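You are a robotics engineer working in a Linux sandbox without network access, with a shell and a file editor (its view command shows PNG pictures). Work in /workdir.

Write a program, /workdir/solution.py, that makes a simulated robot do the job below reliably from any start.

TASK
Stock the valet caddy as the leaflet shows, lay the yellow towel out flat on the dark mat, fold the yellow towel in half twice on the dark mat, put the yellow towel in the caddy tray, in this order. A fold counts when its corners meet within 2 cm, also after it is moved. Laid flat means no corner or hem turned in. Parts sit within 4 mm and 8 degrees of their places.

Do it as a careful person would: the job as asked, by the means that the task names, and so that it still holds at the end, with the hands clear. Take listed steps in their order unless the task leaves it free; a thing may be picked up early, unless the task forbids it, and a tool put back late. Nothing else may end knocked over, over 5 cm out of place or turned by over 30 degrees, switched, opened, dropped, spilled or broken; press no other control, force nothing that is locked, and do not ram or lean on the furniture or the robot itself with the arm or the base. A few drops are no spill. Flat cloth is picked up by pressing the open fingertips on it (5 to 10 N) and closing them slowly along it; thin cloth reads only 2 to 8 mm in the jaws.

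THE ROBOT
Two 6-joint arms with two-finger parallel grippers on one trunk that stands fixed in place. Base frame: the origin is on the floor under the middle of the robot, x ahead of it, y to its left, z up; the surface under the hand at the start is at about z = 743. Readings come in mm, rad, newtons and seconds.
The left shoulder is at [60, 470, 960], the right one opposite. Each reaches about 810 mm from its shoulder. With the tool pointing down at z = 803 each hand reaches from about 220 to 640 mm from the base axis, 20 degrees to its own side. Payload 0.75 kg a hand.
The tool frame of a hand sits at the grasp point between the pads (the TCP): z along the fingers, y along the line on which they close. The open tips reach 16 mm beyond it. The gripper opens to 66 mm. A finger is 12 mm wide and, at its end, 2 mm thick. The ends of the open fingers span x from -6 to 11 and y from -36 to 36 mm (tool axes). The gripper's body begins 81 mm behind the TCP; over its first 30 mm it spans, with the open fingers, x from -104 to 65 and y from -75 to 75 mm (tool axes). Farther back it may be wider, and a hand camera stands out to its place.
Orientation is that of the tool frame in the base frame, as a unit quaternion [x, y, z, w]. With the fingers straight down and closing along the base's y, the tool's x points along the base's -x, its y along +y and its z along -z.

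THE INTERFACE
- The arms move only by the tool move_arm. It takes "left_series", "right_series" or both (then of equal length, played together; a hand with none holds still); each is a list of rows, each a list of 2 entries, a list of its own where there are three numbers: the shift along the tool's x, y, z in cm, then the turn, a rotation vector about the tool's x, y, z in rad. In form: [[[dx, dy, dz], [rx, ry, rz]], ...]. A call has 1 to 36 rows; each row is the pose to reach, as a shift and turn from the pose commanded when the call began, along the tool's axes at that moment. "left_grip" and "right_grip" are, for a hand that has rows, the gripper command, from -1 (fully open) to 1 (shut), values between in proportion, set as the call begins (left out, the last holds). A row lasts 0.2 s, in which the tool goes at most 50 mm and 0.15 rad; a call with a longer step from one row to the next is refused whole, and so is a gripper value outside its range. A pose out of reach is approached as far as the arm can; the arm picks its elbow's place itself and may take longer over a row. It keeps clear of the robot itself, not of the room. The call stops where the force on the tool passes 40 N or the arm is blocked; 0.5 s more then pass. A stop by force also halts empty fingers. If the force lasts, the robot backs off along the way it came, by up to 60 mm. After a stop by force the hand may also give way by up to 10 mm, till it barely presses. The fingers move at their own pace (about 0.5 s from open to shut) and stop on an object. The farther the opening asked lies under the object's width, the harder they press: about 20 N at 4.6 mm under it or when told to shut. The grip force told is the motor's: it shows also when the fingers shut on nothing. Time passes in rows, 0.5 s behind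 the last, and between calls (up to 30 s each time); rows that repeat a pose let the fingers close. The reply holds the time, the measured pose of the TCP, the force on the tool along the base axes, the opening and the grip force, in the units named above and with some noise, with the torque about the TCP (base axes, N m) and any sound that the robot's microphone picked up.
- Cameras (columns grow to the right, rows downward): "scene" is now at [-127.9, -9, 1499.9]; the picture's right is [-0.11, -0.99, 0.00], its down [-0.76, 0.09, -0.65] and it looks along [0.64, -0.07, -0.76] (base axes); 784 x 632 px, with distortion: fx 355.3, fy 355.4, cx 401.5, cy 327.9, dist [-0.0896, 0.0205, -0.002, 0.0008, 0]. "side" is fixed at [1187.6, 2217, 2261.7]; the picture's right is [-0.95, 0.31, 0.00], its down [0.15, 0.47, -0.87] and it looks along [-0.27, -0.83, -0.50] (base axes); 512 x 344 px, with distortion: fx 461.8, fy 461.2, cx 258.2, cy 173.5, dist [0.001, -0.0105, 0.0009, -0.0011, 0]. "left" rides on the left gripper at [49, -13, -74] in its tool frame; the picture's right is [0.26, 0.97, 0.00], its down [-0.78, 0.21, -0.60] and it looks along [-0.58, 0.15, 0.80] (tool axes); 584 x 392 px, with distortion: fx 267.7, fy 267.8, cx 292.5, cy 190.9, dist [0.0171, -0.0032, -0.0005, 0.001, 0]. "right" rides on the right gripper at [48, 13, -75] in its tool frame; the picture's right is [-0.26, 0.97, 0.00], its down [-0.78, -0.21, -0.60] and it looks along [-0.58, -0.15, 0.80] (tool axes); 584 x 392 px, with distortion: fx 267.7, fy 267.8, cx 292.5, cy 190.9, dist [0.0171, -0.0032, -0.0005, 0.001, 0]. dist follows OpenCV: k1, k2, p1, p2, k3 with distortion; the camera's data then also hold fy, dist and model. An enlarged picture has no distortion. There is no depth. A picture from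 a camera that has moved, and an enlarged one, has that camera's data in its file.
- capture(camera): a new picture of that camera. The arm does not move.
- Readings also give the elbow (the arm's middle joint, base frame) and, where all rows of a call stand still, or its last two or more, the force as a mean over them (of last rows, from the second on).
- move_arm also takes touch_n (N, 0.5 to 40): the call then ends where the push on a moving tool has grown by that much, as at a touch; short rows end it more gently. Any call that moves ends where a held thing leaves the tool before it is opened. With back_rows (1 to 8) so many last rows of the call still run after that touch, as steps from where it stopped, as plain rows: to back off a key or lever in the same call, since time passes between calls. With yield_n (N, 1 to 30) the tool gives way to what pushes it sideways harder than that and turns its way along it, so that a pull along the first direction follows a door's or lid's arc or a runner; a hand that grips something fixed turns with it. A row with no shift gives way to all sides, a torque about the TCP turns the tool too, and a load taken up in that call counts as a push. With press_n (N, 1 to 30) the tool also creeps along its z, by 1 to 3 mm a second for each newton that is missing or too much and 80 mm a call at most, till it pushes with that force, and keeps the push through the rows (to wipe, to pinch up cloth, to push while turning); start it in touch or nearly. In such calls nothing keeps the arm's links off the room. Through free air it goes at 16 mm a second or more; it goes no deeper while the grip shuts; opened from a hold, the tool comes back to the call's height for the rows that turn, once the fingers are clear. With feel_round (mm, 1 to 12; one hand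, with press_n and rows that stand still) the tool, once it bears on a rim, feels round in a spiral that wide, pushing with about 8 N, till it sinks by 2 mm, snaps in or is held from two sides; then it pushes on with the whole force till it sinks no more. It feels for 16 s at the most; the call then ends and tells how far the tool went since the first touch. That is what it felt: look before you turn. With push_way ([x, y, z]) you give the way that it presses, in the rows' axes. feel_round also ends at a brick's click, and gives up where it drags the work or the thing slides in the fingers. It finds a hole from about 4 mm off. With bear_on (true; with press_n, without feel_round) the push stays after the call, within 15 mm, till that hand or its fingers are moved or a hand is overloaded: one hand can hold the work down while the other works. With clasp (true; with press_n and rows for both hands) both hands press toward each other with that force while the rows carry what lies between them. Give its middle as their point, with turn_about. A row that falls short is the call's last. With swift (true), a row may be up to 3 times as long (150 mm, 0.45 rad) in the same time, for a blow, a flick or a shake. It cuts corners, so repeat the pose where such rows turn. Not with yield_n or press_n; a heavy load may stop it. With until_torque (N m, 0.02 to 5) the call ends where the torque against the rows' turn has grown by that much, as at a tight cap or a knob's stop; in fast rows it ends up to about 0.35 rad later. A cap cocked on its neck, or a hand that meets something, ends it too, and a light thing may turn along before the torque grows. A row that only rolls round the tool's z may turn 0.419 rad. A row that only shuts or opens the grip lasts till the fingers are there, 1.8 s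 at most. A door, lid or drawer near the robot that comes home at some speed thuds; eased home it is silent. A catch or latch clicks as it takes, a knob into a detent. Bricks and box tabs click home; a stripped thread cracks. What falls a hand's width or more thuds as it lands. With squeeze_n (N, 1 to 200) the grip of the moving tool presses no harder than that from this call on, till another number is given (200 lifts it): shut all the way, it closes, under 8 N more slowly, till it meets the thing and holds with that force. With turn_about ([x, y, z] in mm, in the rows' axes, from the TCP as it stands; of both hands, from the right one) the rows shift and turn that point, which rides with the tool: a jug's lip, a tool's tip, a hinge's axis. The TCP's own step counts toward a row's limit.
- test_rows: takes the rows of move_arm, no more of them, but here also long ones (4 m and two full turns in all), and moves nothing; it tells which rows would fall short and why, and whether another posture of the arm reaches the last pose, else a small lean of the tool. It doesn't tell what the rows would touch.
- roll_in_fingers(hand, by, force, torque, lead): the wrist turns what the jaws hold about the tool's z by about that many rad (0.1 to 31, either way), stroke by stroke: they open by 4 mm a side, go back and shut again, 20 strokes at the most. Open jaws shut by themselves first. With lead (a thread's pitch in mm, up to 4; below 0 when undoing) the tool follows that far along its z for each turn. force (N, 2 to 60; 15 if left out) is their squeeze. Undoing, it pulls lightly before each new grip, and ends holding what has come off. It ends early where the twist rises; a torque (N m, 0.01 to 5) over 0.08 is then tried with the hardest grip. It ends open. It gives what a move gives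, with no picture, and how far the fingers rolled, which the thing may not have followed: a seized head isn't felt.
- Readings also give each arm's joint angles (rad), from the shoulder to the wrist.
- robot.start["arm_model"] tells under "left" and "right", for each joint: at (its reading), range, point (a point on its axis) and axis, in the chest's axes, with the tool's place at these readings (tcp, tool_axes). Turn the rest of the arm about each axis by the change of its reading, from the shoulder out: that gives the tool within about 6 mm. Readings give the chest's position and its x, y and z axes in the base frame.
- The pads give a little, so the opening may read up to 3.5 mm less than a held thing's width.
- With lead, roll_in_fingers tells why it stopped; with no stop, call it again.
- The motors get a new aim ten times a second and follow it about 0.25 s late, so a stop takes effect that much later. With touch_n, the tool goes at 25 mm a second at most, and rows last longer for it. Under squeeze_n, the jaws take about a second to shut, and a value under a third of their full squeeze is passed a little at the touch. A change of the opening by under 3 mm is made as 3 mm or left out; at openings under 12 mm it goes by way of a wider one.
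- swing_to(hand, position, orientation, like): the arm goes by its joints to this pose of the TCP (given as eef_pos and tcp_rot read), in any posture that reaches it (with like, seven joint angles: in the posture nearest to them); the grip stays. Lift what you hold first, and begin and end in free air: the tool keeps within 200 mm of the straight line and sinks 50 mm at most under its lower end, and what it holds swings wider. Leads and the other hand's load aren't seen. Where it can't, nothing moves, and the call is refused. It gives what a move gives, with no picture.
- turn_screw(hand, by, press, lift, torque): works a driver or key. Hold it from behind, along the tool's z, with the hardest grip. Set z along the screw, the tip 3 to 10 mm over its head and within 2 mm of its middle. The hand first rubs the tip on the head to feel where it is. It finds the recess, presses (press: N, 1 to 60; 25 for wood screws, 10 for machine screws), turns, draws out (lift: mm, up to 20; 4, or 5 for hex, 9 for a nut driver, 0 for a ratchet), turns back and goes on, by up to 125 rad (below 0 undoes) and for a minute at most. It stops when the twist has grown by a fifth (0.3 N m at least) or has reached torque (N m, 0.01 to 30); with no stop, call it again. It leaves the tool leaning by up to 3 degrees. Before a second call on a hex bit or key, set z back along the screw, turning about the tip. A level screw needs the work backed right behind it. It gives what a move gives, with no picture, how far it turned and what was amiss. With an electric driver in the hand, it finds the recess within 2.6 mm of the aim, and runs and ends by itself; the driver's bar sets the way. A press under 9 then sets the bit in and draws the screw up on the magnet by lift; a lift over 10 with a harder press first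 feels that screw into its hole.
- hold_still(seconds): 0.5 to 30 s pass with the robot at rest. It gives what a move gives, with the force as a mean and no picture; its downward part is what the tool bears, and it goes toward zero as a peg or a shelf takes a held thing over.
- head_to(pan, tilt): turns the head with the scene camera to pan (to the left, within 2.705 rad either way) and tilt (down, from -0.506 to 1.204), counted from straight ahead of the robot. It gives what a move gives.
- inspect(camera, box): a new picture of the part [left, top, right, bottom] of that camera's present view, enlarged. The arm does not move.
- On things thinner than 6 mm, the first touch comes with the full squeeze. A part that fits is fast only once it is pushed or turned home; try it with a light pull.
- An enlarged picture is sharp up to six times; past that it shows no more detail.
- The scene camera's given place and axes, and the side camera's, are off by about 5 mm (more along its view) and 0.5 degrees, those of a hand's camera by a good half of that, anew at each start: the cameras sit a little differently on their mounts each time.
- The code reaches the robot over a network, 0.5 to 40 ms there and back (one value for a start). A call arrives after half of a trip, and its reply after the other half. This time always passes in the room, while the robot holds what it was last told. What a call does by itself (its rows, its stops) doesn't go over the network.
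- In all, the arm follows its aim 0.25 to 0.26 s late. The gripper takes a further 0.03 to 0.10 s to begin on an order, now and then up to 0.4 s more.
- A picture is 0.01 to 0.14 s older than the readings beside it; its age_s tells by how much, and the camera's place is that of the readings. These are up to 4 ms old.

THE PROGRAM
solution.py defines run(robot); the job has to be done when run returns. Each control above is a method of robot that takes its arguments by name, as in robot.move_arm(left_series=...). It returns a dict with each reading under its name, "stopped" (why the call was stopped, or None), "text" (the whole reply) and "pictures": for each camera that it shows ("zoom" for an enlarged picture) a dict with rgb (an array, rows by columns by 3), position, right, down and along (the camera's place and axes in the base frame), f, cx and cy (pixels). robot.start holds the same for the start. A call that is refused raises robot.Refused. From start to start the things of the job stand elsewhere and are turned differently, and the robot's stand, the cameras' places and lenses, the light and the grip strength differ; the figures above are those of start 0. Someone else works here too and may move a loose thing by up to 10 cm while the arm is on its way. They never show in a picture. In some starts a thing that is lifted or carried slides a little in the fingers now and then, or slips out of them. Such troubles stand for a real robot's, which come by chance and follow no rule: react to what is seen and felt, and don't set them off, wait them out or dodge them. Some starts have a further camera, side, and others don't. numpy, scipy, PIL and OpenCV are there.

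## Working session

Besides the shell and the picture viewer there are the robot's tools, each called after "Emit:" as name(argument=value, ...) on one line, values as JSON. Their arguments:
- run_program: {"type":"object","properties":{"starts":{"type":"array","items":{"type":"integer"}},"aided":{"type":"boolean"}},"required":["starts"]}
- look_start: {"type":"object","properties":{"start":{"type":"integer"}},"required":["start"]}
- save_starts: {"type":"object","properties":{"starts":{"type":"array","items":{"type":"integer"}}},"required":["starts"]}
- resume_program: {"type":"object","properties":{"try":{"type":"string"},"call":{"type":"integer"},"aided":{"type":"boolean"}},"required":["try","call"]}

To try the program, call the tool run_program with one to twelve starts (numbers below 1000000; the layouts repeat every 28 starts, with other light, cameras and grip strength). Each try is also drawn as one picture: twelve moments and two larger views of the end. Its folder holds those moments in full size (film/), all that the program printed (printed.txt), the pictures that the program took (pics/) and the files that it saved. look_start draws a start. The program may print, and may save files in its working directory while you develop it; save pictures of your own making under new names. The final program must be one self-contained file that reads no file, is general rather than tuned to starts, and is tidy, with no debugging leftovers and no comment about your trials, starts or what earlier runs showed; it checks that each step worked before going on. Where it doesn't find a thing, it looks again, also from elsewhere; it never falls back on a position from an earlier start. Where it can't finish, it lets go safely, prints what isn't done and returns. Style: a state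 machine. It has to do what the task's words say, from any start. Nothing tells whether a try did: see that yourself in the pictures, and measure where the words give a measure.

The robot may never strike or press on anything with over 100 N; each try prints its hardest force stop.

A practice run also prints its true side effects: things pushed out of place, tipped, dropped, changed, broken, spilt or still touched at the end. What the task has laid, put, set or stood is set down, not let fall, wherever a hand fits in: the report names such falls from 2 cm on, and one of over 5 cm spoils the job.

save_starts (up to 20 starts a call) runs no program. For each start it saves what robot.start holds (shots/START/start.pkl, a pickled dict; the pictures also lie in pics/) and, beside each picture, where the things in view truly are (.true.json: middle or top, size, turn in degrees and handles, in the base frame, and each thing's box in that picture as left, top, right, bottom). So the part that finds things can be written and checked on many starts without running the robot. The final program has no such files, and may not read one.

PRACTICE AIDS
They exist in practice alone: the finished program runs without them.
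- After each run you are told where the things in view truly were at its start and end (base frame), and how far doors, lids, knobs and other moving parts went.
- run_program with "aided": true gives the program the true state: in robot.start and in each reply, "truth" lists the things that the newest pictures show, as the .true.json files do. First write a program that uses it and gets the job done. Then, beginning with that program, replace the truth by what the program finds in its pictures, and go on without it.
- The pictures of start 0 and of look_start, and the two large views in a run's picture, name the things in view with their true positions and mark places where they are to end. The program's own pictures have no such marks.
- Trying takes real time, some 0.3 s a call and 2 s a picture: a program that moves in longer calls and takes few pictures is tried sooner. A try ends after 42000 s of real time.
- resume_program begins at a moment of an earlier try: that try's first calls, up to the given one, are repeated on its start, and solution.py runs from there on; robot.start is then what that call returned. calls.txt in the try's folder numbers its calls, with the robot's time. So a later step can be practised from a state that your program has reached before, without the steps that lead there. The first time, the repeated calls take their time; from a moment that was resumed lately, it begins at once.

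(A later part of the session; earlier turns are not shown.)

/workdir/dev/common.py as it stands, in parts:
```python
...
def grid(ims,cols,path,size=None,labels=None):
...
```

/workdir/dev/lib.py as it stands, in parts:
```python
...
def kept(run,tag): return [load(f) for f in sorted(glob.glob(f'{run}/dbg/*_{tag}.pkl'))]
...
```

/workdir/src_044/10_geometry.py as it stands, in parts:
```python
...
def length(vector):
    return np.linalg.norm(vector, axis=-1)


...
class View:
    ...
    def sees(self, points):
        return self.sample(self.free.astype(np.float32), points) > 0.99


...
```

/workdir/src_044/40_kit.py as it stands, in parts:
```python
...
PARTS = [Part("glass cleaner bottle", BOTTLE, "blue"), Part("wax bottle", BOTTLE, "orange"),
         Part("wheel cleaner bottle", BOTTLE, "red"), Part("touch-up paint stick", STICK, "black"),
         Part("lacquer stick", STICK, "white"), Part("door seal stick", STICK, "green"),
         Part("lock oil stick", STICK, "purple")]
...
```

```bash
cd /workdir; cat src/90_towel_job.py; cat dev/hooks.py; cat dev/b.sh; cat exp/full.py
```

```text
EASY_REACH = np.array([400.0, 0.0])         # both hands reach all of a towel that lies here
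STRIP_FAR_X = 450.0                         # the far edge of the towel folded once


class Job(Stocking):
    """The further states, which spread, fold and stow the towel."""

    def __init__(self, robot):
        super().__init__(robot)
        self.towel = None       # its outline as last seen
        self.left_at = None     # where it was last put down
        self.pinches = {}       # for each hand, the place at which to take a corner
        self.turns = {}         # for each hand that holds a corner, the yaw at which to lay it
        self.smoothed = False

    @property
    def own_arm(self):
        """The arm on whose side the mat lies."""
        return self.rig.left if self.mat.origin[1] > 15 else self.rig.right

    @property
    def towel_spot(self):
        """The middle of the towel as it is to lie: on the mat, with a side hem that both hands reach."""
        play = MAT_HALF - SIDE / 2 - 16
        return np.clip([450.0, 65.0 * self.own_arm.side], self.mat.origin - play, self.mat.origin + play)

    def on_mat(self, outline):
        return bool(np.all(np.abs(self.mat.local(outline.border)) < MAT_HALF + FRINGE))

    def seek_towel(self):
        spots = [self.left_at] * (self.left_at is not None) + list(self.mat.world([[100, 370], [0, 0], [0, -400]]))
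        for spot in spots:
            self.towel = scan(self.rig, self.rig.arms, spot, 430 if self.towel else 330)
            if len(self.towel.border):
                self.left_at = self.towel.middle
                return self.towel
        raise Trouble("the towel is not to be seen")

    def find_towel(self):
        """Looks at the towel and decides what it needs next."""
        outline, whole = self.seek_towel(), SIDE + 2 * FRINGE
        towel('scan')  # dev
        if self.on_mat(outline) and abs(outline.box()[0].yaw) < 0.2 and outline.measures(whole, 35, 15, 45):
            if not self.smoothed and (VARIANT(self) % 2 or not outline.measures(whole, 14, 12, 11)):
                return State.SMOOTH
            if outline.measures(whole, 22, 15, 20) and length(outline.middle - self.towel_spot) < 30:
                return State.FOLD_ONCE
            if self.visits[State.SPREAD] >= 2: return State.FOLD_ONCE  # dev
        return State.TAKE_CORNERS if self.plan_pinches() else State.DRAW_OUT

    def corner_pinch(self, arm, corner, inward, along, turn, laid_yaw):
        """The place at which to pinch near a corner, so that the hand has about the laid yaw
        once it has made a turn."""
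        middle = beside_corner(corner, inward, along)
        return pinch_place(arm, middle, inward, self.level_at(middle) + 1.5, laid_yaw - turn)

    def plan_pinches(self):
        """Looks for the two corners of a hem that faces the robot."""
        corners = [corner for corner in self.towel.corners() if corner.flaw < 3.5]
        for pair in itertools.permutations(corners, 2):
            hem = pair[0].point - pair[1].point
            if not (SIDE - 40 < length(hem) < SIDE + 20 and unit(hem)[1] > 0.7):
                continue
            self.pinches = {}
            for arm, corner in zip(self.rig.arms, pair):
                along, inward = sorted(corner.ways, key=lambda way: arm.side * way @ hem)
                turn = -bearing(inward)
                place = self.corner_pinch(arm, corner.point, inward, along, turn, -arm.side * math.pi / 2)
                if place and abs(turn) < 1.0:
                    self.pinches[arm], self.turns[arm] = place, place.yaw + turn
            if len(self.pinches) == 2:
                return True
        return False

    def take_corners(self):
        for arm in self.rig.arms:
            self.rig.rest(arm)
        for arm in self.rig.arms:
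            pinch(self.rig, arm, self.pinches[arm])
        return State.SPREAD

    def draw_out(self):
        """Hangs the towel from its best corner and draws it out along the bench."""
        rig, (left, right) = self.rig, self.rig.arms
        for corner in self.towel.corners():
            along, inward = sorted(corner.ways, key=lambda way: way @ across(corner.inward))
            turn = wrap(-math.pi / 4 - bearing(inward))
            place = self.corner_pinch(left, corner.point, inward, along, turn, -0.7 * math.pi)
            if place:
                break
        else:
            return self.fetch()
        trace('corner', corner.point, corner.flaw, corner.parts, corner.runs, place.yaw, turn)  # dev
        rig.rest(right)
        pinch(rig, left, place)
        drop = math.sqrt(2) * SIDE - 40
        start = np.array([max(self.mat.origin[0] - 120, 325), max(self.mat.origin[1] - 170, -160)])
        yaw = min(place.yaw + turn + 2 * math.pi * np.arange(-1, 2), key=lambda yaw: abs(yaw + 0.7))
        lead(rig, {left: [at(place.tip[:2] + 50 * corner.inward, MAT_Z + drop + 25)]}, speed=160)
        lead(rig, {left: [at(start, MAT_Z + drop + 25)]}, {left: yaw}, pause=4)
        lead(rig, {left: [[start[0], y, MAT_Z + z] for y, z in ((start[1] + 100, drop - 40), (290, 50), (350, 25))]})
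        towel('kite')  # dev
        return State.DOUBLE

    def fetch(self):
        """Brings a towel that the left hand does not reach to the middle."""
        arm, middle = self.rig.right, self.towel.middle
        self.rig.rest(self.rig.left)
        way = across(heading(arm.azimuth(middle)))
        pinch(self.rig, arm, pinch_place(arm, middle, way, CLOTH_Z + 15, arm.azimuth(middle)))
        self.lay_down()
        return State.FIND_TOWEL

    def double(self):
        """Takes the towel's trailing corner with the other hand and lays the towel down
        doubled, so that a corner next to the first one stands out on top."""
        rig, (left, right) = self.rig, self.rig.arms
        held = left.place.tip[:2]
        outline = glance(rig, right, held - 1.15 * SIDE * LEFTWARD)
        tip = outline.border[length(outline.border - held).argmax()]
        near = outline.border[length(outline.border - tip) < 80]
        inward = unit(unit(near - tip).sum(0))
        middle = tip + 56 * inward - 13 * across(inward)
        trace('tip', tip, length(tip - held), inward, [(c.point, c.flaw, c.runs) for c in outline.corners()[:1]])  # dev
        pinch(rig, right, pinch_place(right, middle, inward, self.level_at(middle) + 1.5, 0.0))
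        drop, width = 0.72 * SIDE, span(rig) - 2
        end = np.array([DECK_X + drop + 125, max(self.mat.origin[1] + 55, -90)])
        track = laying(end, AHEAD, drop, 70.0, 24.0)
        lifted = at(between_hands(rig) - 50 * LEFTWARD, track[0, 2])
        lead(rig, abreast(rig, [lifted, track[0] + [45, 10, 0]], width), {right: 0.0})
        width = stretch(rig, 355.0)
        lead(rig, abreast(rig, track[:1], width), pause=3)
        towel('hang1')  # dev
        lead(rig, abreast(rig, track[1:], width), speed=110)
        unpinch(rig, {right: -LEFTWARD})
        towel('triangle')  # dev
        return State.TAKE_SECOND

    def take_second(self):
        """Takes the corner next to the one that the left hand holds."""
        rig, (left, right) = self.rig, self.rig.arms
        held = left.place.tip[:2]
        outline = glance(rig, right, held - [0.65 * SIDE, 0.65 * SIDE])
        corners = [corner for corner in outline.corners() if 0.72 < length(corner.point - held) / SIDE < 1.06]
        trace('second', [(c.point, c.flaw, c.runs, length(c.point - held)) for c in corners[:2]])  # dev
        if not corners:
            raise Trouble("no second corner of the towel stands out")
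        corner = corners[0]
        along, inward = sorted(corner.ways, key=lambda way: -way @ (held - corner.point))
        turn = -bearing(inward)
        place = self.corner_pinch(right, corner.point, inward, along, turn, math.pi / 2)
        pinch(rig, right, place)
        self.turns = {left: left.place.yaw + math.pi / 4, right: place.yaw + turn}
        return State.SPREAD

    def spread(self):
        """Lifts the towel by the corners of a hem and lays it out flat."""
        rig, middle = self.rig, self.towel_spot
        track = laying(middle - (SIDE / 2 - 54) * AHEAD, -AHEAD, SIDE - 60, 60.0, 22.0)
        track[:, 0] = track[:, 0].clip(None, min(self.mat.origin[0] + MAT_HALF[0] + 5, 645))
        top, width = track[0, 2], min(span(rig), SIDE - 2 * HEM_INSET - 20)
        way = unit((rig.left.place.tip - rig.right.place.tip)[:2])
        lead(rig, abreast(rig, [at(between_hands(rig) + 60 * AHEAD, top)], width, way))
        lead(rig, abreast(rig, [at(middle, top)], width), self.turns)
        width = stretch(rig, SIDE - HEM_INSET)
        lead(rig, abreast(rig, track[:1], width), pause=4)
        towel('hang2')  # dev
        lead(rig, abreast(rig, track[1:], width), speed=110)
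        towel('laid2'); trace('span', span(rig), width)  # dev
        unpinch(rig, {arm: -AHEAD + 0.33 * arm.side * LEFTWARD for arm in rig.arms})
        self.left_at, self.smoothed = middle, False
        return State.FIND_TOWEL

    def smooth_corners(self, numbers, layers):
        """Strokes some of the corners of the towel's outline flat."""
        corners = self.towel.quad()
        for corner in corners[numbers]:
            outward = unit(np.sign(corner - corners.mean(0)))
            arm = self.rig.left if outward[1] > 0 else self.rig.right
            self.rig.rest(self.rig.other(arm))
            closeup(self.rig, arm, at(corner - 25 * outward, CLOTH_Z), 'rough')  # dev
            smooth(self.rig, arm, corner, outward, MAT_Z + layers * LAYER)
            closeup(self.rig, arm, at(corner - 25 * outward, CLOTH_Z), 'smooth')  # dev

    def smooth(self):
        self.smoothed = True
        self.smooth_corners([1, 2], 1)
        return State.FIND_TOWEL

    def fold(self, holds, layers, hem_at):
        """Scoops a hem up near its corners, draws the towel back by it till the opposite hem
        lies at about a point, and lays the one on the other. Each hand's hold is the numbers
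        of its corner and of the one this is to meet, and the hand's yaw and tilt."""
        rig, corners = self.rig, self.towel.quad()
        way = unit(sum(corners[onto] - corners[own] for own, onto, _, _ in holds.values()))
        grasp, inset = (HEM_GRASP, HEM_INSET - 3) if VARIANT(self) // 2 % 2 else (19.0, 22.0)  # dev
        trace('VARIANT', VARIANT(self), 'grasp', grasp, 'brush', VARIANT(self) // 4 % 2)  # dev
        held, alongs, offsets = {}, {}, {}
        for arm in rig.arms:
            rig.rest(arm)
        for arm, (own, _, yaw, tilt) in holds.items():
            alongs[arm] = along = across(way) * np.sign((corners.mean(0) - corners[own]) @ across(way))
            corner = self.towel.corner_near(corners[own], [way, along])
            if corner is None:
                raise Trouble("a corner of the towel is not to be seen")
            middle = corner + (FRINGE + grasp - PINCH_OPENING / 2) * way + inset * along
            held[arm] = scoop(rig, arm, pinch_place(arm, middle, way, MAT_Z + layers * LAYER, yaw, tilt), way)
            offsets[arm] = (held[arm] - corner) @ along * along - (held[arm] - corner) @ way * way
            trace('  corner', corner, corners[own], 'held', held[arm])  # dev
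        leans = {arm: holds[arm][3] * heading(arm.place.yaw) for arm in holds}
        crease = (hem_at - np.mean(list(held.values()), 0)) @ way - SIDE / 2

        def tracks(*points):
            return {arm: [at(held[arm] + alongs[arm] + shift * way, MAT_Z + z) for shift, z in points] for arm in holds}

        towel('scooped')  # dev
        lead(rig, tracks((crease / 2 + 15, 100), (crease, 200), (crease + 10, 118)), leans=leans, speed=90, pause=3)
        towel('drawn')  # dev
        goals = self.meeting_points(way, alongs, offsets)
        scene(self.mat, 'p_drawn', 800., (200, 220, 70))  # dev
        height = MAT_Z + 6 + 2 * layers * LAYER
        lead(rig, {arm: [at(goal - 14 * way, height + 14), at(goal, height + 4)] for arm, goal in goals.items()},
             leans=leans, speed=70, pause=2)
        for _ in range(2):
            rig.go({arm: arm.place.with_tip(at(goal, height)) for arm, goal in goals.items()}, speed=30, pause=2)
            trace('  placed', *[arm.place.tip - at(goal, height) for arm, goal in goals.items()])  # dev
        towel('placed'); trace('tips', *[arm.place.tip for arm in holds], *[arm.place.lean for arm in holds])  # dev
        for arm in holds: jaws(rig, arm)  # dev
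        (brush_off if VARIANT(self) // 4 % 2 else let_lie)(rig, {arm: way for arm in holds})
        self.left_at = np.mean(list(goals.values()), 0) - 50 * way
        self.seek_towel()
        trace('FOLD rough', fold_dist(towel('rough')))  # dev

    def meeting_points(self, way, alongs, offsets):
        """Where the hands that hold a hem up have to bring it, as their cameras show the other hem."""
        shifts = {}
        for arm, along in alongs.items():
            tip = arm.place.tip[:2]
            guess = tip + (SIDE / 2 - 10) * way - offsets[arm] @ along * along
            view = self.rig.look(arm)
            keep('meet', view, guess=guess)  # dev
            corner = Outline([view], guess, 130).corner_near(guess, [-way, along])
            trace('  meet', arm.name, guess, corner)  # dev
            if corner is not None:
                shifts[arm] = corner + offsets[arm] - tip
        if not shifts:
            raise Trouble("the towel's other hem is not to be seen")
        mean = np.mean(list(shifts.values()), 0)
        return {arm: arm.place.tip[:2] + mean + (shifts.get(arm, mean) - mean) @ way * way for arm in alongs}

    def fold_once(self):
        """Lays the near hem on the far one."""
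        left, right = self.rig.arms
        far_x = max(STRIP_FAR_X, self.mat.origin[0] - MAT_HALF[0] + SIDE / 2 + 20)
        self.fold({left: (1, 0, -math.pi / 2, 0.0), right: (2, 3, math.pi / 2, 0.0)}, 1, np.array([far_x, self.left_at[1]]))
        sides = np.tile([SIDE / 2, SIDE], 2) + 2 * FRINGE
        if not self.towel.measures(sides, 30, 30, 40):
            raise Trouble("the first fold is not even")
        self.smooth_corners([0, 3], 2)
        self.seek_towel().measures(sides, 25, 25, 25)
        trace('FOLD1', fold_dist(towel('fold1')))  # dev
        return State.FOLD_AGAIN

    @property
    def stack(self):
        """The number of the folded towel's corner at which its own four corners lie."""
        return 0 if self.own_arm is self.rig.left else 3

    def fold_again(self):
        """Lays the end that both hands reach on the other one."""
        near, far = self.own_arm, self.rig.other(self.own_arm)
        beside = 1 if self.stack == 0 else 2
        end_y = -5.0 if near is self.rig.left else min(-52.0, self.mat.origin[1] + MAT_HALF[1] - SIDE / 2 - 16)
        self.fold({near: (3 - beside, beside, 0.0, 0.65), far: (3 - self.stack, self.stack, 0.0, 0.0)},
                  2, np.array([self.left_at[0], end_y]))
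        if not self.towel.measures(SIDE / 2 + 2 * FRINGE, 35, 35, 40):
            raise Trouble("the second fold is not even")
        self.smooth_corners([self.stack], 4)
        self.seek_towel().measures(SIDE / 2 + 2 * FRINGE, 35, 35, 35)
        trace('FOLD2', fold_dist(towel('fold2')))  # dev
        return State.STOW

    def stow(self):
        """Takes the folded towel by its four corners and lays it into the tray."""
        rig, arm = self.rig, self.rig.right
        rig.rest(rig.left)
        self.locate_caddy()
        corners = self.towel.quad()
        frame = self.towel.box()[0]
        signs = -np.sign(frame.local(corners[self.stack]))
        ways = np.array([heading(frame.yaw), across(heading(frame.yaw))]) * signs[:, None]
        corner, middle = self.towel.corner_near(corners[self.stack], ways), corners.mean(0)
        kind = [0, 1, 0, 2, 0][VARIANT(self) // 8 % 5]  # dev
        trace('VARIANT stow', kind)  # dev
        if kind == 0:
            inward = unit(ways.sum(0))
            held = corner + 23 * inward
            place = pinch_place(arm, held, across(inward), MAT_Z, arm.azimuth(held))
            drop, slide = math.sqrt(2) * SIDE / 2 - 23, 0.0
        else:
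            inward = ways[0]
            held = corner + 34 * inward + (42 if kind == 1 else 78) * ways[1]
            place = pinch_place(arm, held - PINCH_OPENING / 2 * inward, inward, MAT_Z + 4, math.pi / 2)
            drop, slide = SIDE / 2 - 30, 60.0
        if place is None:
            raise Trouble("the folded towel is out of reach")
        options = []
        for quarters in range(-6, 7):
            laid = Frame(self.caddy.world(TRAY_MIDDLE), self.caddy.yaw + quarters * math.pi / 2)
            end, turn = laid.world(Frame(middle, frame.yaw).local(held)), laid.yaw - frame.yaw
            way = -heading(bearing(inward) + turn)
            last = Place(at(end, TRAY_Z + TIP + 10), place.yaw + turn)
            to_block = way @ across(heading(self.caddy.yaw))
            if (-0.9 < to_block < 0.3 and arm.reaches(last, last.shifted(at(-drop * way, drop)))
                    and clearance(last, 30.0, self.standing()) > 0):
                options.append((abs(last.yaw - arm.azimuth(end)), last.yaw, way, end))
        if not options:
            raise Trouble("the tray is out of reach")
        _, yaw, way, end = min(options, key=lambda option: option[0])
        pinch(rig, arm, place, FULL_OPENING) if kind == 0 else scoop(rig, arm, place, inward)
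        trace('FOLD held', fold_dist(towel('held3')))  # dev
        track = laying(end, way, drop, slide, 8.0)
        if kind: track[:3, 2] += [30, 32, 20]  # dev
        high = HOLE_Z + BOTTLE.height + drop + 20
        lead(rig, {arm: [at(held + 25 * inward, MAT_Z + 0.5 * drop), at(held + 0.4 * drop * inward, MAT_Z + drop),
                         at(held + 0.4 * drop * inward, high)]}, speed=90)
        trace('FOLD hung', fold_dist(towel('hang3'))); snap('p_hang3', arm.place.tip - 100 * UP, (120, 150, 120))  # dev
        lead(rig, {arm: [at(track[0], high)]}, {arm: yaw}, speed=100)
        lead(rig, {arm: track[:1]}, pause=3)
        snap('p_over', at(self.caddy.world(TRAY_MIDDLE), 830.0), (120, 120, 100))  # dev
        lead(rig, {arm: track[1:]}, speed=70)
        trace('FOLD in', fold_dist(towel('in')))  # dev
        let_lie(rig, {arm: 0.3 * way})
        self.left_at = self.caddy.world(TRAY_MIDDLE)
        self.towel = scan(rig, [arm], self.left_at, 330)
        c = towel('tray'); trace('TRAY', self.caddy.local(c) - TRAY_MIDDLE, fold_dist(c)); self.towel.measures(SIDE / 2 + 2 * FRINGE, 35, 35, 35)  # dev
        rig.rest(arm)
        return State.DONE

    def lay_down(self):
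        """Puts down the towel, however it hangs from the hands, where both reach it."""
        rig = self.rig
        holders = [arm for arm in rig.arms if 0.5 < arm.width < 12 and not arm.load]
        if not holders:
            return
        for arm in rig.arms:
            if arm not in holders:
                rig.rest(arm)
        width = min(span(rig), SIDE - 2 * HEM_INSET) * (len(holders) - 1)
        track = np.array([at(EASY_REACH + [100, 0], TRAVEL_Z + 60), at(EASY_REACH - [90, 0], MAT_Z + 15)])
        self.left_at = EASY_REACH
        lead(rig, {arm: [at(arm.place.tip, track[0, 2]), *abreast(rig, track, width)[arm]] for arm in holders})
        let_lie(rig, {arm: -AHEAD for arm in holders})


def VARIANT(job): return int(abs(job.rig.left.offsets[0]) * 1e7) % 40  # dev


def run_job(job, state):
    job.visits = visits = Counter()
    while state is not State.DONE:
        try:
            trace('==', state.name)  # dev
            if job.caddy: save_job(job)  # dev
            visits[state] += 1  # dev
            if visits[State.FIND_TOWEL] > 6 or visits[State.FOLD_ONCE] > 1: return  # dev
            state = getattr(job, state.name.lower())()
        except Trouble as trouble:
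            trace('TROUBLE', trouble)  # dev
            print(state.name, str(trouble)[:60])
            job.failures[state] += 1
            if sum(job.failures.values()) > 8 or state.value >= State.FOLD_ONCE.value:
                return
            if state.value >= State.FIND_TOWEL.value:
                job.lay_down()
                state = State.FIND_TOWEL
                continue
            job.let_go()
            if state in (State.HAND_OVER, State.SEAT_PART, State.CHECK_STOCK):
                state = State.FIND_CADDY
# ---- development hooks
import pickle as _pickle, time as _time, os as _os, traceback as _tb
class Dev:
    cur=None; first=0
    def __init__(s,robot):
        s._r=robot; s.start=robot.start; s.Refused=robot.Refused; s.n=0; s.t=robot.start.get('time',0); s.t0=_time.time()
        s.f=open('log.txt','w'); s.T={}; s.calls=open('calls.pkl','wb'); Dev.cur=s; s._note('start',{},robot.start); s.k=0; s.pics=[]
        _os.makedirs('dbg',exist_ok=True)
    def _note(s,name,kw,r):
        for t in r.get('truth') or []: s.T[t['name']]=t
        s.t=r.get('time',s.t)
        _pickle.dump((s.n,name,kw,{k:v for k,v in r.items() if k!='pictures'}),s.calls); s.calls.flush()
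    def __getattr__(s,name):
        def call(**kw):
            s.n+=1; r=getattr(s._r,name)(**kw); s._note(name,kw,r)
            extra=[l for l in r['text'].split('\n') if any(w in l for w in ('stopped','reach','sound','heard','left the','slip','thud','click')) and 'as much as was asked' not in l]
            if extra and name!='test_rows': trace('   !',name,' | '.join(extra)[:260])
            return r
        return call
def _fmt(a):
    if isinstance(a,np.ndarray): return str(np.round(a.astype(float),1 if np.abs(a).max(initial=0)>5 else 2).tolist()).replace(' ','')
    if isinstance(a,(float,np.floating)): return '%.2f'%a
    if isinstance(a,(list,tuple)): return '['+','.join(_fmt(x) for x in a)+']'
    return str(a)
def trace(*a):
    s=Dev.cur; print(f'[{s.n+Dev.first} {s.t:.0f}s {_time.time()-s.t0:.0f}r]',*[_fmt(x) for x in a],file=s.f,flush=True)
def keep(tag,obj=None,**kw):
    """saves views (as png + pickle) or other objects"""
    s=Dev.cur; s.k+=1; base=f'dbg/{s.k:03d}_{tag}'
    def pack(o):
        if isinstance(o,View):
            d=dict(o.__dict__); d['rgb']=cv2.imencode('.png',o.rgb)[1]; d['free']=cv2.imencode('.png',o.free.astype(np.uint8))[1]
            return ('View',{k:v for k,v in d.items() if k in('rgb','free','origin','axes','lens','distortion','size','joints','eye')})
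        if isinstance(o,(Frame,Place)): return (type(o).__name__,dict(o.__dict__))
        if isinstance(o,Arm): return o.name
        if isinstance(o,(list,tuple)): return [pack(x) for x in o]
        if isinstance(o,dict): return {pack(k):pack(x) for k,x in o.items()}
        return o
    _pickle.dump(dict(obj=pack(obj),truth=dict(s.T),n=s.n,**pack(kw)),open(base+'.pkl','wb'))
def refresh_truth():
    s=Dev.cur; s.capture(camera='scene'); return s.T
def snap(tag,c,h):
    """scene zoom for my own eyes"""
    s=Dev.cur; v=View(s.start['pictures']['scene']) if 'scene' in s.start['pictures'] else getattr(s,'_sv',None) if '_sv' in s.__dict__ else None
    if v is None: v=s._sv=View(s.capture(camera='scene')['pictures']['scene'])
    P=np.array([[c[0]+a*h[0],c[1]+b*h[1],c[2]+e*h[2]] for a in (-1,1) for b in (-1,1) for e in (-1,1)])
    uv=v.project(P); lo=np.maximum(uv.min(0),0); hi=np.minimum(uv.max(0),[783,631])
    z=View(s.inspect(camera='scene',box=[int(lo[0]),int(lo[1]),int(hi[0]),int(hi[1])])['pictures']['zoom']); keep(tag,z); return z
def guarded(fn):
    def run(robot):
        d=Dev(robot)
        try: fn(d)
        except Exception: trace('CRASH',_tb.format_exc()[-900:]); print('CRASH',_tb.format_exc()[-200:])
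        trace('end')
    return run
def report(part):
    if not Dev.cur.T: return
    T=refresh_truth(); t=T['valet caddy']; F=Frame(np.array(t['centre'][:2]),math.radians(t['yaw']))
    trace('RESULT',part.colour,F.local(T[part.name]['centre']),T[part.name]['centre'][2],T[part.name]['tilt'],t['centre'])
def towel(tag=''):
    T=refresh_truth(); t=T['yellow towel']; c=np.array(t['own_corners'])
    trace('TOWEL',tag,c,'open',t['lies_open'],'top',t['top_z'],{k:v for k,v in t.items() if k not in('name','centre','corners','top_z','own_corners','lies_open','box')})
    return c
def save_job(job,name='job'):
    rig=job.rig
    d=dict(start={k:v for k,v in Dev.cur.start.items() if k!='pictures'},arms=[dict(offsets=a.offsets,mount=a.mount,lag=a.lag,gains=a.gains) for a in rig.arms],
           mat=(job.mat.origin,job.mat.yaw),caddy=(job.caddy.origin,job.caddy.yaw) if job.caddy else None,n=Dev.cur.n,first=Dev.first)
    _pickle.dump(d,open(name+'.pkl','wb')); trace('SAVED',name)
def scene(mat,tag,z=800.,h=(260,330,80)): return snap(tag,at(mat.origin+[0,40],z),h)
def jaws(rig,arm,tag='jaws'):
    if not Dev.jaws: return
    u,w=(292+(35 if arm.name=='left' else -35)*0,150)
    z=rig._true_view(arm,Dev.cur.inspect(camera=arm.name,box=[u-110,w-100,u+110,w+120])['pictures']['zoom']); keep(tag,z)
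Dev.jaws=True
def fold_dist(c):
    d=length(c[:,None]-c[None]); return np.round(d[np.triu_indices(4,1)])
def closeup(rig,arm,p,tag='close',half=45):
    try:
        pl=arm.viewpoints(p,260,HOVER_Z-20)[0]; rig.travel(arm,pl,height=HOVER_Z,opening=FULL_OPENING,pause=2)
    except (Trouble,IndexError) as t: trace('no closeup',t); return
    v=rig.look(arm); P=np.array(p)+half*np.array([[1,1,0],[1,-1,0],[-1,1,0],[-1,-1,0],[0,0,.6]]); keep(tag,rig.enlarge(arm,v,P),p=p)
#!/bin/bash
# b.sh exp1 exp2 ... : concatenates experiments and builds
cd /workdir; rm -f /tmp/exp.py; for f in "$@"; do cat exp/$f.py >> /tmp/exp.py; done; python3 dev/build.py /tmp/exp.py
def main(robot): run_job(Job(robot),State.CALIBRATE)
run=guarded(main)
```

```bash
cd /workdir; cat dev/lib.py; cat dev/mock.py; cat dev/dry2.py; cat dev/edit.py; cat dev/tl.py; ls; ls runs | tail -20
```

```text
"""offline access to the program's code and to kept data"""
import glob,pickle,sys,os,json
import numpy as np, cv2
sys.path.insert(0,'/workdir/dev')
from common import truth,start,loadpic,grid
np.set_printoptions(linewidth=200,suppress=True,precision=2)
def trace(*a): pass
def keep(*a,**k): pass
for _f in sorted(glob.glob('/workdir/src/*.py')): exec(compile(open(_f).read(),_f,'exec'),globals())
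def unpack(o):
    if isinstance(o,tuple) and len(o)==2 and isinstance(o[0],str):
        if o[0]=='View':
            v=View.__new__(View); v.__dict__.update(o[1]); v.rgb=cv2.imdecode(v.rgb,1); v.free=cv2.imdecode(v.free,0)>0; return v
        if o[0] in('Frame','Place'): return globals()[o[0]](**o[1])
    if isinstance(o,list): return [unpack(x) for x in o]
    if isinstance(o,dict): return {k:unpack(x) for k,x in o.items()}
    return o
def load(f): return unpack(pickle.load(open(f,'rb')))
def kept(run,tag): return [load(f) for f in sorted(glob.glob(f'{run}/dbg/*_{tag}.pkl'))]
def calls(run):
    out=[]; f=open(run+'/calls.pkl','rb')
    while True:
        try: out.append(pickle.load(f))
        except Exception: return out
def runs(n): return sorted(glob.glob(f'/workdir/runs/{n:03d}_*'),key=lambda r:int(r.split('start')[-1].split('_')[0]) if r.split('start')[-1].split('_')[0].isdigit() else 0)
class FakeRobot:
    def __init__(s,st): s.start=st
"""kinematic dry run: reach, clearances and exceptions only"""
from lib import *
import lib
S0=start(0)
class MockRig(Rig):
    def __init__(s):
        super().__init__(FakeRobot(S0)); s.polys=[]; s.maxlean=0; s.taut=1e9; s.standing=[]; s.worst={}; s.state=''
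        for a in s.arms: a.width=66.
        s.pic={a:S0['pictures'][a.name] for a in s.arms}; s.eyes={a:a.eye(View(s.pic[a])) for a in s.arms}
    def note(s,kind,v,info):
        k=(kind,s.state)
        if v<s.worst.get(k,(1e9,))[0]: s.worst[k]=(round(float(v)),info)
    def move(s,paths,speed=200.,opening=None,pause=0,**o):
        paths={a:p if isinstance(p,list) else [p] for a,p in paths.items()}
        ways=s._steps(paths,speed); now={a:a.place for a in s.arms}
        for ps in zip(*ways.values()):
            P={**now,**dict(zip(ways,ps))}; s.note('hands',hands_apart(*P.values()),[(np.round(p.tip).tolist(),round(p.yaw,2),np.round(p.lean,2).tolist()) for p in P.values()])
        for a,steps in ways.items():
            if opening is not None: a.width=max(opening,2.5)
            pl=[a.solve(q,slack=0.1) for q in steps]
            if any(j is None for j in pl): raise Trouble(f'way out of {a.name} reach {[(np.round(q.tip),q.yaw,q.lean) for q,j in zip(steps,pl) if j is None][0]}')
            for q in steps:
                info=(a.name,np.round(q.tip).tolist(),round(q.yaw,2),np.round(q.lean,2).tolist())
                if q.point[2]<900:
                    P=q.world(np.vstack([hand_points(a.width),BODY_POINTS]))
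                    s.note('deck',np.maximum(P[:,0]-DECK_X,P[:,2]-DECK_Z).min(),info)
                    if q.point[1]<-50: s.note('parts',min(np.maximum(length(P[:,:2]-f[:2])-r,P[:,2]-f[2]-h).min() for sh,f in s.standing for r,h in ((sh.radius,sh.height-sh.cap),(sh.top_radius,sh.height))),info)
            a.joints=pl[-1]; a.told_point,a.told_axes,_=a.forward(a.joints)
            s.maxlean=max(s.maxlean,*[length(q.lean) for q in steps])
        pull=max(0,span(s)-s.taut)*0.6; w=unit(s.right.place.tip-s.left.place.tip); s.left.force=pull*w; s.right.force=-pull*w
    def stay(s,arms,rows=1,opening=None,**o):
        for a in arms:
            if opening is not None: a.width=max(opening,2.5)
    def press(s,shifts,force,rows,opening=None,**o):
        s.move({a:a.place.shifted(at(v,0.)) for a,v in shifts.items()},opening=opening)
        for a in shifts: a.force=np.array([0,0,9.])
    def wait(s,t): pass
    def allows(s,a,p): return True
    def look(s,a):
        v=View(s.pic[a]); v.origin,v.axes=a.camera(a.joints,s.eyes[a],a.offsets,a.mount); v.rgb=np.full_like(v.rgb,70)
        for P in s.polys:
            P=np.array(P,float); Q=np.vstack([np.linspace(p,q,20) for p,q in zip(P,np.roll(P,-1,0))])
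            cv2.fillPoly(v.rgb,[(v.project(at(Q,CLOTH_Z)).clip(-3000,3000)*8).astype(np.int32)],(220,190,40),cv2.LINE_AA,3)
        return v.behind([a.place.world(o) for o in a.finger_outlines()])
LAYOUTS=pickle.load(open('/workdir/dev/layouts.pkl','rb'))
def make(n):
    mat,c,yaw=LAYOUTS[n]
    job=Job(FakeRobot(S0)); job.rig=MockRig(); job.mat=Frame(np.array(mat,float),0.); job.caddy=Frame(np.array(c),yaw)
    job.layout=dict(zip(PARTS,np.vstack(list(HOLES.values())))); job.seated=list(PARTS); job.rig.standing=job.standing(); job.visits=Counter()
    return job
"""dry2.py [-v] [-f] layouts.. : kinematic dry run of the towel states (-f: from the flat towel on)"""
from mock import *
import lib,traceback
g=vars(lib); nop=lambda *a,**k:None
g.update(towel=lambda *a:np.zeros((4,3)),scene=nop,jaws=nop,snap=nop,closeup=nop,fold_dist=nop,trace=lambda *a:print(*a) if '-v' in sys.argv else None)
def rect(c,w,h,a=0.): return Frame(np.array(c,float),a).world(np.array([[1,1],[-1,1],[-1,-1],[1,-1]])*[w/2,h/2])
let_lie0,brush0=let_lie,g.get('brush_off')
for n in [int(a) for a in sys.argv[1:] if a.isdigit()]:
    var=int(os.environ.get('VAR',1+2*(n%20))); g['VARIANT']=lambda j:var; off=np.array(eval(os.environ.get('OFF','0,0')),float)
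    job=make(n); rig=job.rig; L,R=rig.arms; job.locate_caddy=lambda *a:rig.rest(R)
    mp=job.meeting_points
    def meet(way,alongs,offsets):
        h=between_hands(rig); w=span(rig)+50; e=h+150*way; a=bearing(way); rig.polys=[rect(e-80*way,160,w,a)]
        return mp(way,alongs,offsets)
    job.meeting_points=meet
    st=State.FIND_TOWEL; c=job.mat.world([110,370]); rig.polys=[c+np.array([[-160,0],[-60,-100],[80,-70],[80,70],[-60,100]])]; seq=[]
    if '-f' in sys.argv: rig.polys=[rect(job.towel_spot+off,320,320)]; job.left_at=job.towel_spot; job.towel=1
    g['let_lie']=let_lie0
    try:
        while st is not State.DONE and len(seq)<16:
            rig.state=st.name
            if st is State.DOUBLE: h=L.place.tip[:2]; rig.polys=[h+np.array([[0,0],[-90,-310],[0,-400],[90,-310]])]; rig.taut=330
            if st is State.TAKE_SECOND: h=L.place.tip[:2]; rig.polys=[h+np.array([[0,0],[-215,-215],[0,-430]])]
            if st is State.SPREAD: rig.taut=258; rig.polys=[rect(job.towel_spot+off,320,320)]
            if st is State.STOW:
                def ll(r,o): r.polys=[rect(job.caddy.world(TRAY_MIDDLE),160,160,job.caddy.yaw)]; let_lie0(r,o)
                g['let_lie']=ll
            seq.append(st.name); st=getattr(job,st.name.lower())()
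        print(n,LAYOUTS[n][0],var,'ok',len(seq),round(rig.maxlean,2))
    except Exception as e:
        tb=traceback.extract_tb(sys.exc_info()[2]); print(n,LAYOUTS[n][0],var,seq[-1],repr(e)[:150],[(f.name,f.lineno) for f in tb[1:4]])
    for k,v in rig.worst.items():
        if v[0]<{'hands':6,'deck':5,'parts':15}[k[0]]: print('    ',k,v)
    sys.stdout.flush()
def sub(path,*pairs):
    s=open(path).read()
    for a,b in pairs:
        assert s.count(a)==1,(path,a,s.count(a))
        s=s.replace(a,b)
    open(path,'w').write(s)
def between(path,first,last,text):
    s=open(path).read(); a=s.index(first); b=s.index(last,a) if last else len(s)
    open(path,'w').write(s[:a]+text+s[b:])
"""tl.py RUN start... : short towel log"""
import sys,re,glob
run=sys.argv[1]; starts=sys.argv[2:] or sorted((d.split('start')[1] for d in glob.glob(f'/workdir/runs/{run}_start*')),key=int)
for s in starts:
    L=open(f'/workdir/runs/{run}_start{s}/log.txt').read().split('\n')
    i=next((k for k,l in enumerate(L) if '== FIND_TOWEL' in l),None)
    if i is None: continue
    print('=====',s,[l for l in L if '] cal ' in l][0].split('cal ')[1].split(' ')[0] if any('] cal ' in l for l in L) else ''); out=[]
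    for l in L[i:]:
        m=re.match(r'\[(\d+) (\d+)s \d+r\] (.*)',l)
        if not m: continue
        t=m[3].strip(); t=re.sub(r'(\d)\.0+(?=[,\] ]|$)',r'\1',t)
        if t.startswith('=='): out.append(f'\n{m[1]}:{t[3:]}' if 'FIND_TOWEL' in t or 'FOLD' in t or 'STOW' in t else f'{m[1]}:{t[3:]}')
        elif t.startswith('TOWEL scan'): out.append('open'+t.split('open')[1].split(' {')[0]+' z'+str([int(float(x)) for x in re.findall(r',([\d.]+)\]',t.split(' open')[0])]).replace(' ',''))
        elif t.startswith('measures'): out.append('M'+t.split(' ',2)[2])
        elif re.match('VARIANT|FOLD|TRAY|TROUBLE|CRASH',t) or 'force' in t and '!' in t: out.append(t[:150])
    print(' '.join(out).lstrip('\n'))
dev
exp
pics
runs
shots
solution.py
src
src_044
start0
view
040_start22
040_start23
040_start24
040_start25
041_start15
042_start16
043_start23
044_start1
044_start11
044_start12
044_start16
044_start18
044_start22
044_start25
044_start26
044_start3
044_start4
044_start5
044_start7
045_start1
```

```bash
cd /workdir/dev; nproc; time (for l in 3 5 18 19 12 22; do python3 dry2.py -f $l & done; wait)
```

```text
2
5 [485.0, -160.0] 11 ok 6 0.75
     ('hands', 'FOLD_AGAIN') (0, [([442.0, -117.0, 880.0], np.float64(0.01), [0.35, -0.52]), ([330.0, -117.0, 802.0], np.float64(0.0), [0.65, 0.0])])
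3 [385.0, -10.0] 7 ok 6 0.68
12 [435.0, -60.0] 25 ok 6 0.68
     ('parts', 'FOLD_ONCE') (9, ('right', [430.0, -207.0, 750.0], np.float64(0.79), [0.04, -0.04]))
19 [435.0, -10.0] 39 ok 6 0.68
22 [385.0, 40.0] 5 ok 6 0.88
18 [435.0, -110.0] 37 ok 6 0.65
real	0m27.369s
user	0m48.593s
sys	0m4.211s
```

```bash
cd /workdir/dev; cat > f1.py <<'E'
from lib import *
ims=[]
for run in ('044_start5','044_start12','044_start18'):
    K=kept('/workdir/runs/'+run,'items')
    print(run,[(k['n'],len(k['obj'])) for k in K])
for run,n in (('044_start5',90),('044_start12',116),('044_start18',151),('044_start18',342)):
    k=[k for k in kept('/workdir/runs/'+run,'items') if k['n']==n][0]
    for p in PARTS:
        t=k['truth'][p.name]
        if t['tilt']>10:
            print(run,n,p.colour,{a:b for a,b in t.items() if a!='box'})
            c=np.array(t['centre'])
            vs=[v for v in k['obj'] if v.sees(c[None])[0]]
            vs.sort(key=lambda v:length(v.origin-c))
            for v in vs[:2]: ims.append(v.rgb)
cv2.imwrite('/workdir/view/a.png',grid(ims,3)[...,::-1]) if grid.__code__.co_argcount<3 else None
import inspect; print(inspect.getsource(grid))
E
python3 f1.py
```

```text
044_start5 [(52, 4), (73, 4), (81, 8), (90, 12), (107, 4), (116, 8), (125, 12), (141, 4), (149, 8), (159, 12), (175, 4), (183, 8), (192, 12), (209, 4), (217, 8), (226, 12)]
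044_start12 [(52, 4), (60, 8), (99, 4), (107, 8), (116, 12), (172, 4), (181, 8), (190, 12), (205, 4), (213, 8), (222, 12), (237, 4), (245, 8), (254, 12), (269, 4), (277, 8), (287, 12)]
044_start18 [(52, 4), (134, 4), (142, 8), (151, 12), (172, 4), (181, 8), (190, 12), (206, 4), (215, 8), (224, 12), (325, 4), (333, 8), (342, 12), (359, 4), (367, 8), (378, 12)]
044_start5 90 red {'name': 'wheel cleaner bottle', 'centre': [374.0, 264.0, 761.0], 'size': [42.0, 42.0, 120.0], 'yaw': 169.0, 'tilt': 90, 'foot_top_z': [732.0, 790.0]}
044_start5 90 black {'name': 'touch-up paint stick', 'centre': [414.0, 354.0, 753.0], 'size': [25.0, 25.0, 85.0], 'yaw': 179.0, 'tilt': 90, 'foot_top_z': [739.0, 766.0]}
044_start12 116 orange {'name': 'wax bottle', 'centre': [522.0, -301.0, 761.0], 'size': [42.0, 42.0, 120.0], 'yaw': -98.0, 'tilt': 90, 'foot_top_z': [737.0, 785.0]}
044_start18 151 blue {'name': 'glass cleaner bottle', 'centre': [229.0, 4.0, 794.0], 'size': [42.0, 42.0, 120.0], 'yaw': -105.0, 'tilt': 53, 'foot_top_z': [739.0, 850.0]}
044_start18 342 blue {'name': 'glass cleaner bottle', 'centre': [321.0, -397.0, 801.0], 'size': [42.0, 42.0, 120.0], 'yaw': -80.0, 'tilt': 90, 'foot_top_z': [777.0, 825.0]}
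044_start18 342 orange {'name': 'wax bottle', 'centre': [310.0, 59.0, 764.0], 'size': [42.0, 42.0, 120.0], 'yaw': 156.0, 'tilt': 90, 'foot_top_z': [740.0, 788.0]}
def grid(ims,cols,path,size=None,labels=None):
    if size is None: size=(ims[0].shape[1],ims[0].shape[0])
    out=[]
    for i,im in enumerate(ims):
        if im.ndim==2: im=np.dstack([im]*3)
        k=min(size[0]/im.shape[1],size[1]/im.shape[0])
        r=cv2.resize(im,(int(im.shape[1]*k),int(im.shape[0]*k)),interpolation=cv2.INTER_AREA if k<1 else cv2.INTER_LINEAR)
        c=np.zeros((size[1],size[0],3),np.uint8); c[:r.shape[0],:r.shape[1]]=r
        if labels is not None: cv2.putText(c,str(labels[i]),(3,14),0,0.45,(255,0,0),1,cv2.LINE_AA)
        out.append(c)
    while len(out)%cols: out.append(np.zeros_like(out[0]))
    cv2.imwrite(path,np.vstack([np.hstack(out[i:i+cols]) for i in range(0,len(out),cols)])[:,:,::-1])
```

```bash
cd /workdir/dev; sed -i '$d' f1.py; sed -i '$d' f1.py; echo "grid(ims,3,'/workdir/view/a.png',(560,376))" >> f1.py; python3 f1.py >/dev/null; for s in 5 12 18; do echo == $s; grep -n -E "shut|held|TROUBLE|==|!|carry|grip gap" ../runs/044_start$s/log.txt | head -$([ $s = 18 ] && echo 70 || echo 22) | cut -c1-210; done
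```

```text
== 5
1:[0 0s 0r] == CALIBRATE
5:[36 62s 81r] == READ_LEAFLET
9:[39 67s 88r] == FIND_CADDY
12:[44 77s 101r] == FIND_PARTS
15:[52 86s 120r] == NEXT_PART
17:[52 86s 120r] == HAND_OVER
19:[52 86s 121r]   grip gap 29.68 pitch 0.00 roll -0.39
23:[57 101s 138r]   shut 39.80 [-0.5,0.4,77.3] [0.4,-5.3,-1000.0]
24:[59 102s 141r]   held [0.74,0.97,0.53,1.86] 24 0.40
25:[59 102s 141r]   grip gap 63.17 pitch -0.00 roll -0.00
26:[59 102s 141r]   carry at 848.00
27:[60 105s 148r]    ! move_arm stopped in row 6 (left hand): the held thing left the tool; the commanded pose is now the measured one
28:[60 105s 148r] TROUBLE a part is not in the fingers
29:[60 105s 148r] == FIND_CADDY
33:[65 115s 162r] == FIND_PARTS
38:[90 154s 221r] == NEXT_PART
40:[90 154s 221r] == HAND_OVER
42:[91 161s 228r]   grip gap 23.11 pitch 0.00 roll 0.65
44:[93 164s 232r] TROUBLE the wheel cleaner bottle is not where it was
45:[93 164s 232r] == FIND_CADDY
49:[98 174s 246r] == FIND_PARTS
54:[125 241s 332r] == NEXT_PART
== 12
1:[0 0s 0r] == CALIBRATE
5:[36 64s 87r] == READ_LEAFLET
9:[39 70s 95r] == FIND_CADDY
12:[44 78s 106r] == FIND_PARTS
16:[60 95s 141r] == NEXT_PART
18:[60 95s 141r] == HAND_OVER
20:[60 95s 142r]   grip gap 28.74 pitch 0.00 roll -0.00
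24:[65 110s 158r]   shut 39.90 [0.0,-0.6,76.0] [2.4,6.1,-1000.0]
25:[67 111s 161r]   held [-1.06,-1.04,-0.18,0.41] 0 0.41
26:[67 111s 161r]   grip gap 39.43 pitch -0.00 roll -0.00
27:[67 111s 161r]   carry at 773.00
28:[70 115s 168r]   held [0.38,0.17,0.03,-0.18] 0 0.60
30:[76 123s 179r] == SEAT_PART
32:[77 126s 183r]   grip gap 219.40 pitch 0.00 roll -0.00
33:[77 126s 183r]   grip gap 38.51 pitch 0.00 roll -0.00
37:[82 138s 197r]   shut 39.90 [-0.7,0.1,74.1] [-0.3,3.8,-1000.0]
38:[84 139s 200r]   held [-0.14,0.71,0.64,-0.69] 0 0.49
39:[84 139s 200r]   grip gap 218.67 pitch 0.00 roll -0.00
40:[84 139s 200r]   carry at 810.00
41:[86 144s 208r]    ! move_arm stopped in row 11 (right hand): the held thing left the tool; the commanded pose is now the measured one
42:[86 144s 208r] TROUBLE a part is not in the fingers
43:[86 144s 208r] == FIND_CADDY
== 18
1:[0 0s 0r] == CALIBRATE
5:[36 64s 92r] == READ_LEAFLET
9:[39 70s 100r] == FIND_CADDY
12:[44 79s 113r] == FIND_PARTS
15:[52 88s 127r] == NEXT_PART
17:[52 88s 127r] == HAND_OVER
19:[52 88s 127r]   grip gap 27.00 pitch 0.00 roll 0.13
23:[57 100s 141r]   shut 39.50 [0.6,1.2,76.3] [-2.4,-3.4,-1000.0]
24:[59 101s 144r]   held [-1.0,-1.09,0.22,-0.23] 0 0.36
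25:[59 101s 144r]   grip gap 38.44 pitch 0.00 roll -0.00
26:[59 101s 144r]   carry at 773.00
27:[62 105s 151r]   held [0.16,-0.12,-0.07,0.23] 0 0.50
29:[68 112s 160r] == SEAT_PART
31:[69 116s 164r]   grip gap 173.63 pitch 0.00 roll -0.00
32:[69 116s 164r]   grip gap 38.93 pitch 0.00 roll -0.00
37:[75 128s 178r]   shut 39.80 [0.3,-0.6,74.7] [-3.1,2.8,-1000.0]
38:[77 129s 181r]   held [-0.13,1.34,-0.95,1.93] -6 0.38
39:[77 129s 182r]   grip gap 173.08 pitch 0.00 roll -0.00
40:[77 129s 182r]   carry at 810.00
41:[80 134s 191r]   held [0.16,0.67,-0.03,0.76] 0 0.30
49:[90 145s 208r] == NEXT_PART
51:[90 145s 208r] == HAND_OVER
53:[91 147s 211r]   grip gap 27.00 pitch 0.00 roll -0.65
58:[98 160s 227r]   shut 39.50 [0.5,-0.6,74.0] [-4.8,7.5,-1000.0]
59:[100 161s 230r]   held [-0.87,-0.17,0.02,-0.64] 0 0.30
60:[100 161s 230r]   grip gap 38.51 pitch 0.00 roll -0.00
61:[100 161s 230r]   carry at 848.00
62:[104 168s 243r]   held [0.64,0.58,0.17,0.12] 0 0.41
64:[110 176s 251r] == SEAT_PART
66:[111 179s 255r]   grip gap 37.00 pitch 0.00 roll -0.00
67:[111 179s 255r]   grip gap 39.91 pitch 0.00 roll -0.00
73:[118 193s 270r]   shut 39.50 [1.3,-0.4,79.3] [-12.8,-0.4,-999.9]
74:[120 194s 273r]   held [0.0,0.3,-1.64,2.68] -6 0.49
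75:[120 194s 273r]   grip gap 38.33 pitch 0.01 roll -0.00
76:[120 194s 273r]   carry at 810.00
77:[121 196s 276r]    ! move_arm stopped in row 5 (right hand): the held thing left the tool; the commanded pose is now the measured one
78:[121 196s 276r] TROUBLE a part is not in the fingers
79:[121 196s 276r] == FIND_CADDY
83:[126 207s 294r] == FIND_PARTS
88:[151 250s 369r] == NEXT_PART
90:[151 250s 369r] == SEAT_PART
92:[151 250s 369r]   grip gap 37.00 pitch 0.00 roll -0.00
93:[154 250s 375r]   grip gap 11.93 pitch 0.00 roll -1.30
95:[157 259s 383r]   grip gap 29.09 pitch 0.00 roll -1.17
97:[159 260s 386r] TROUBLE the glass cleaner bottle is not where it was
98:[159 260s 386r] == FIND_CADDY
102:[164 270s 402r] == FIND_PARTS
107:[190 323s 489r] == NEXT_PART
109:[190 323s 489r] == SEAT_PART
111:[190 323s 489r]   grip gap 37.00 pitch 0.00 roll -0.00
112:[191 323s 494r]   grip gap 17.86 pitch 0.00 roll 1.82
114:[193 332s 501r] TROUBLE the glass cleaner bottle is not where it was
115:[193 332s 501r] == FIND_CADDY
119:[198 344s 521r] == FIND_PARTS
124:[224 402s 615r] == NEXT_PART
126:[224 402s 615r] == SEAT_PART
128:[224 402s 615r]   grip gap 37.00 pitch 0.00 roll -0.00
129:[227 402s 620r]   grip gap 4.20 pitch 0.00 roll -1.30
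133:[232 417s 636r]   shut 40.00 [-1.4,-0.1,76.1] [1.5,3.6,-1000.0]
134:[234 418s 639r]   held [-2.34,0.28,-1.55,2.04] 30 0.10
135:[234 418s 639r]   grip gap 36.93 pitch -0.00 roll -0.00
136:[234 418s 639r]   carry at 810.00
137:[237 423s 649r]   held [-0.32,-2.04,-0.29,0.81] 24 0.09
147:[249 437s 671r] == NEXT_PART
149:[249 437s 671r] == HAND_OVER
151:[250 439s 672r]   grip gap 27.00 pitch 0.00 roll -0.00
156:[256 449s 684r]   shut 39.50 [3.4,-0.2,75.8] [-6.4,1.7,-1000.0]
157:[258 450s 687r]   held [-2.26,-2.58,0.18,0.46] 0 0.48
158:[258 450s 687r]   grip gap 38.94 pitch 0.01 roll -0.00
159:[258 450s 687r]   carry at 848.00
```

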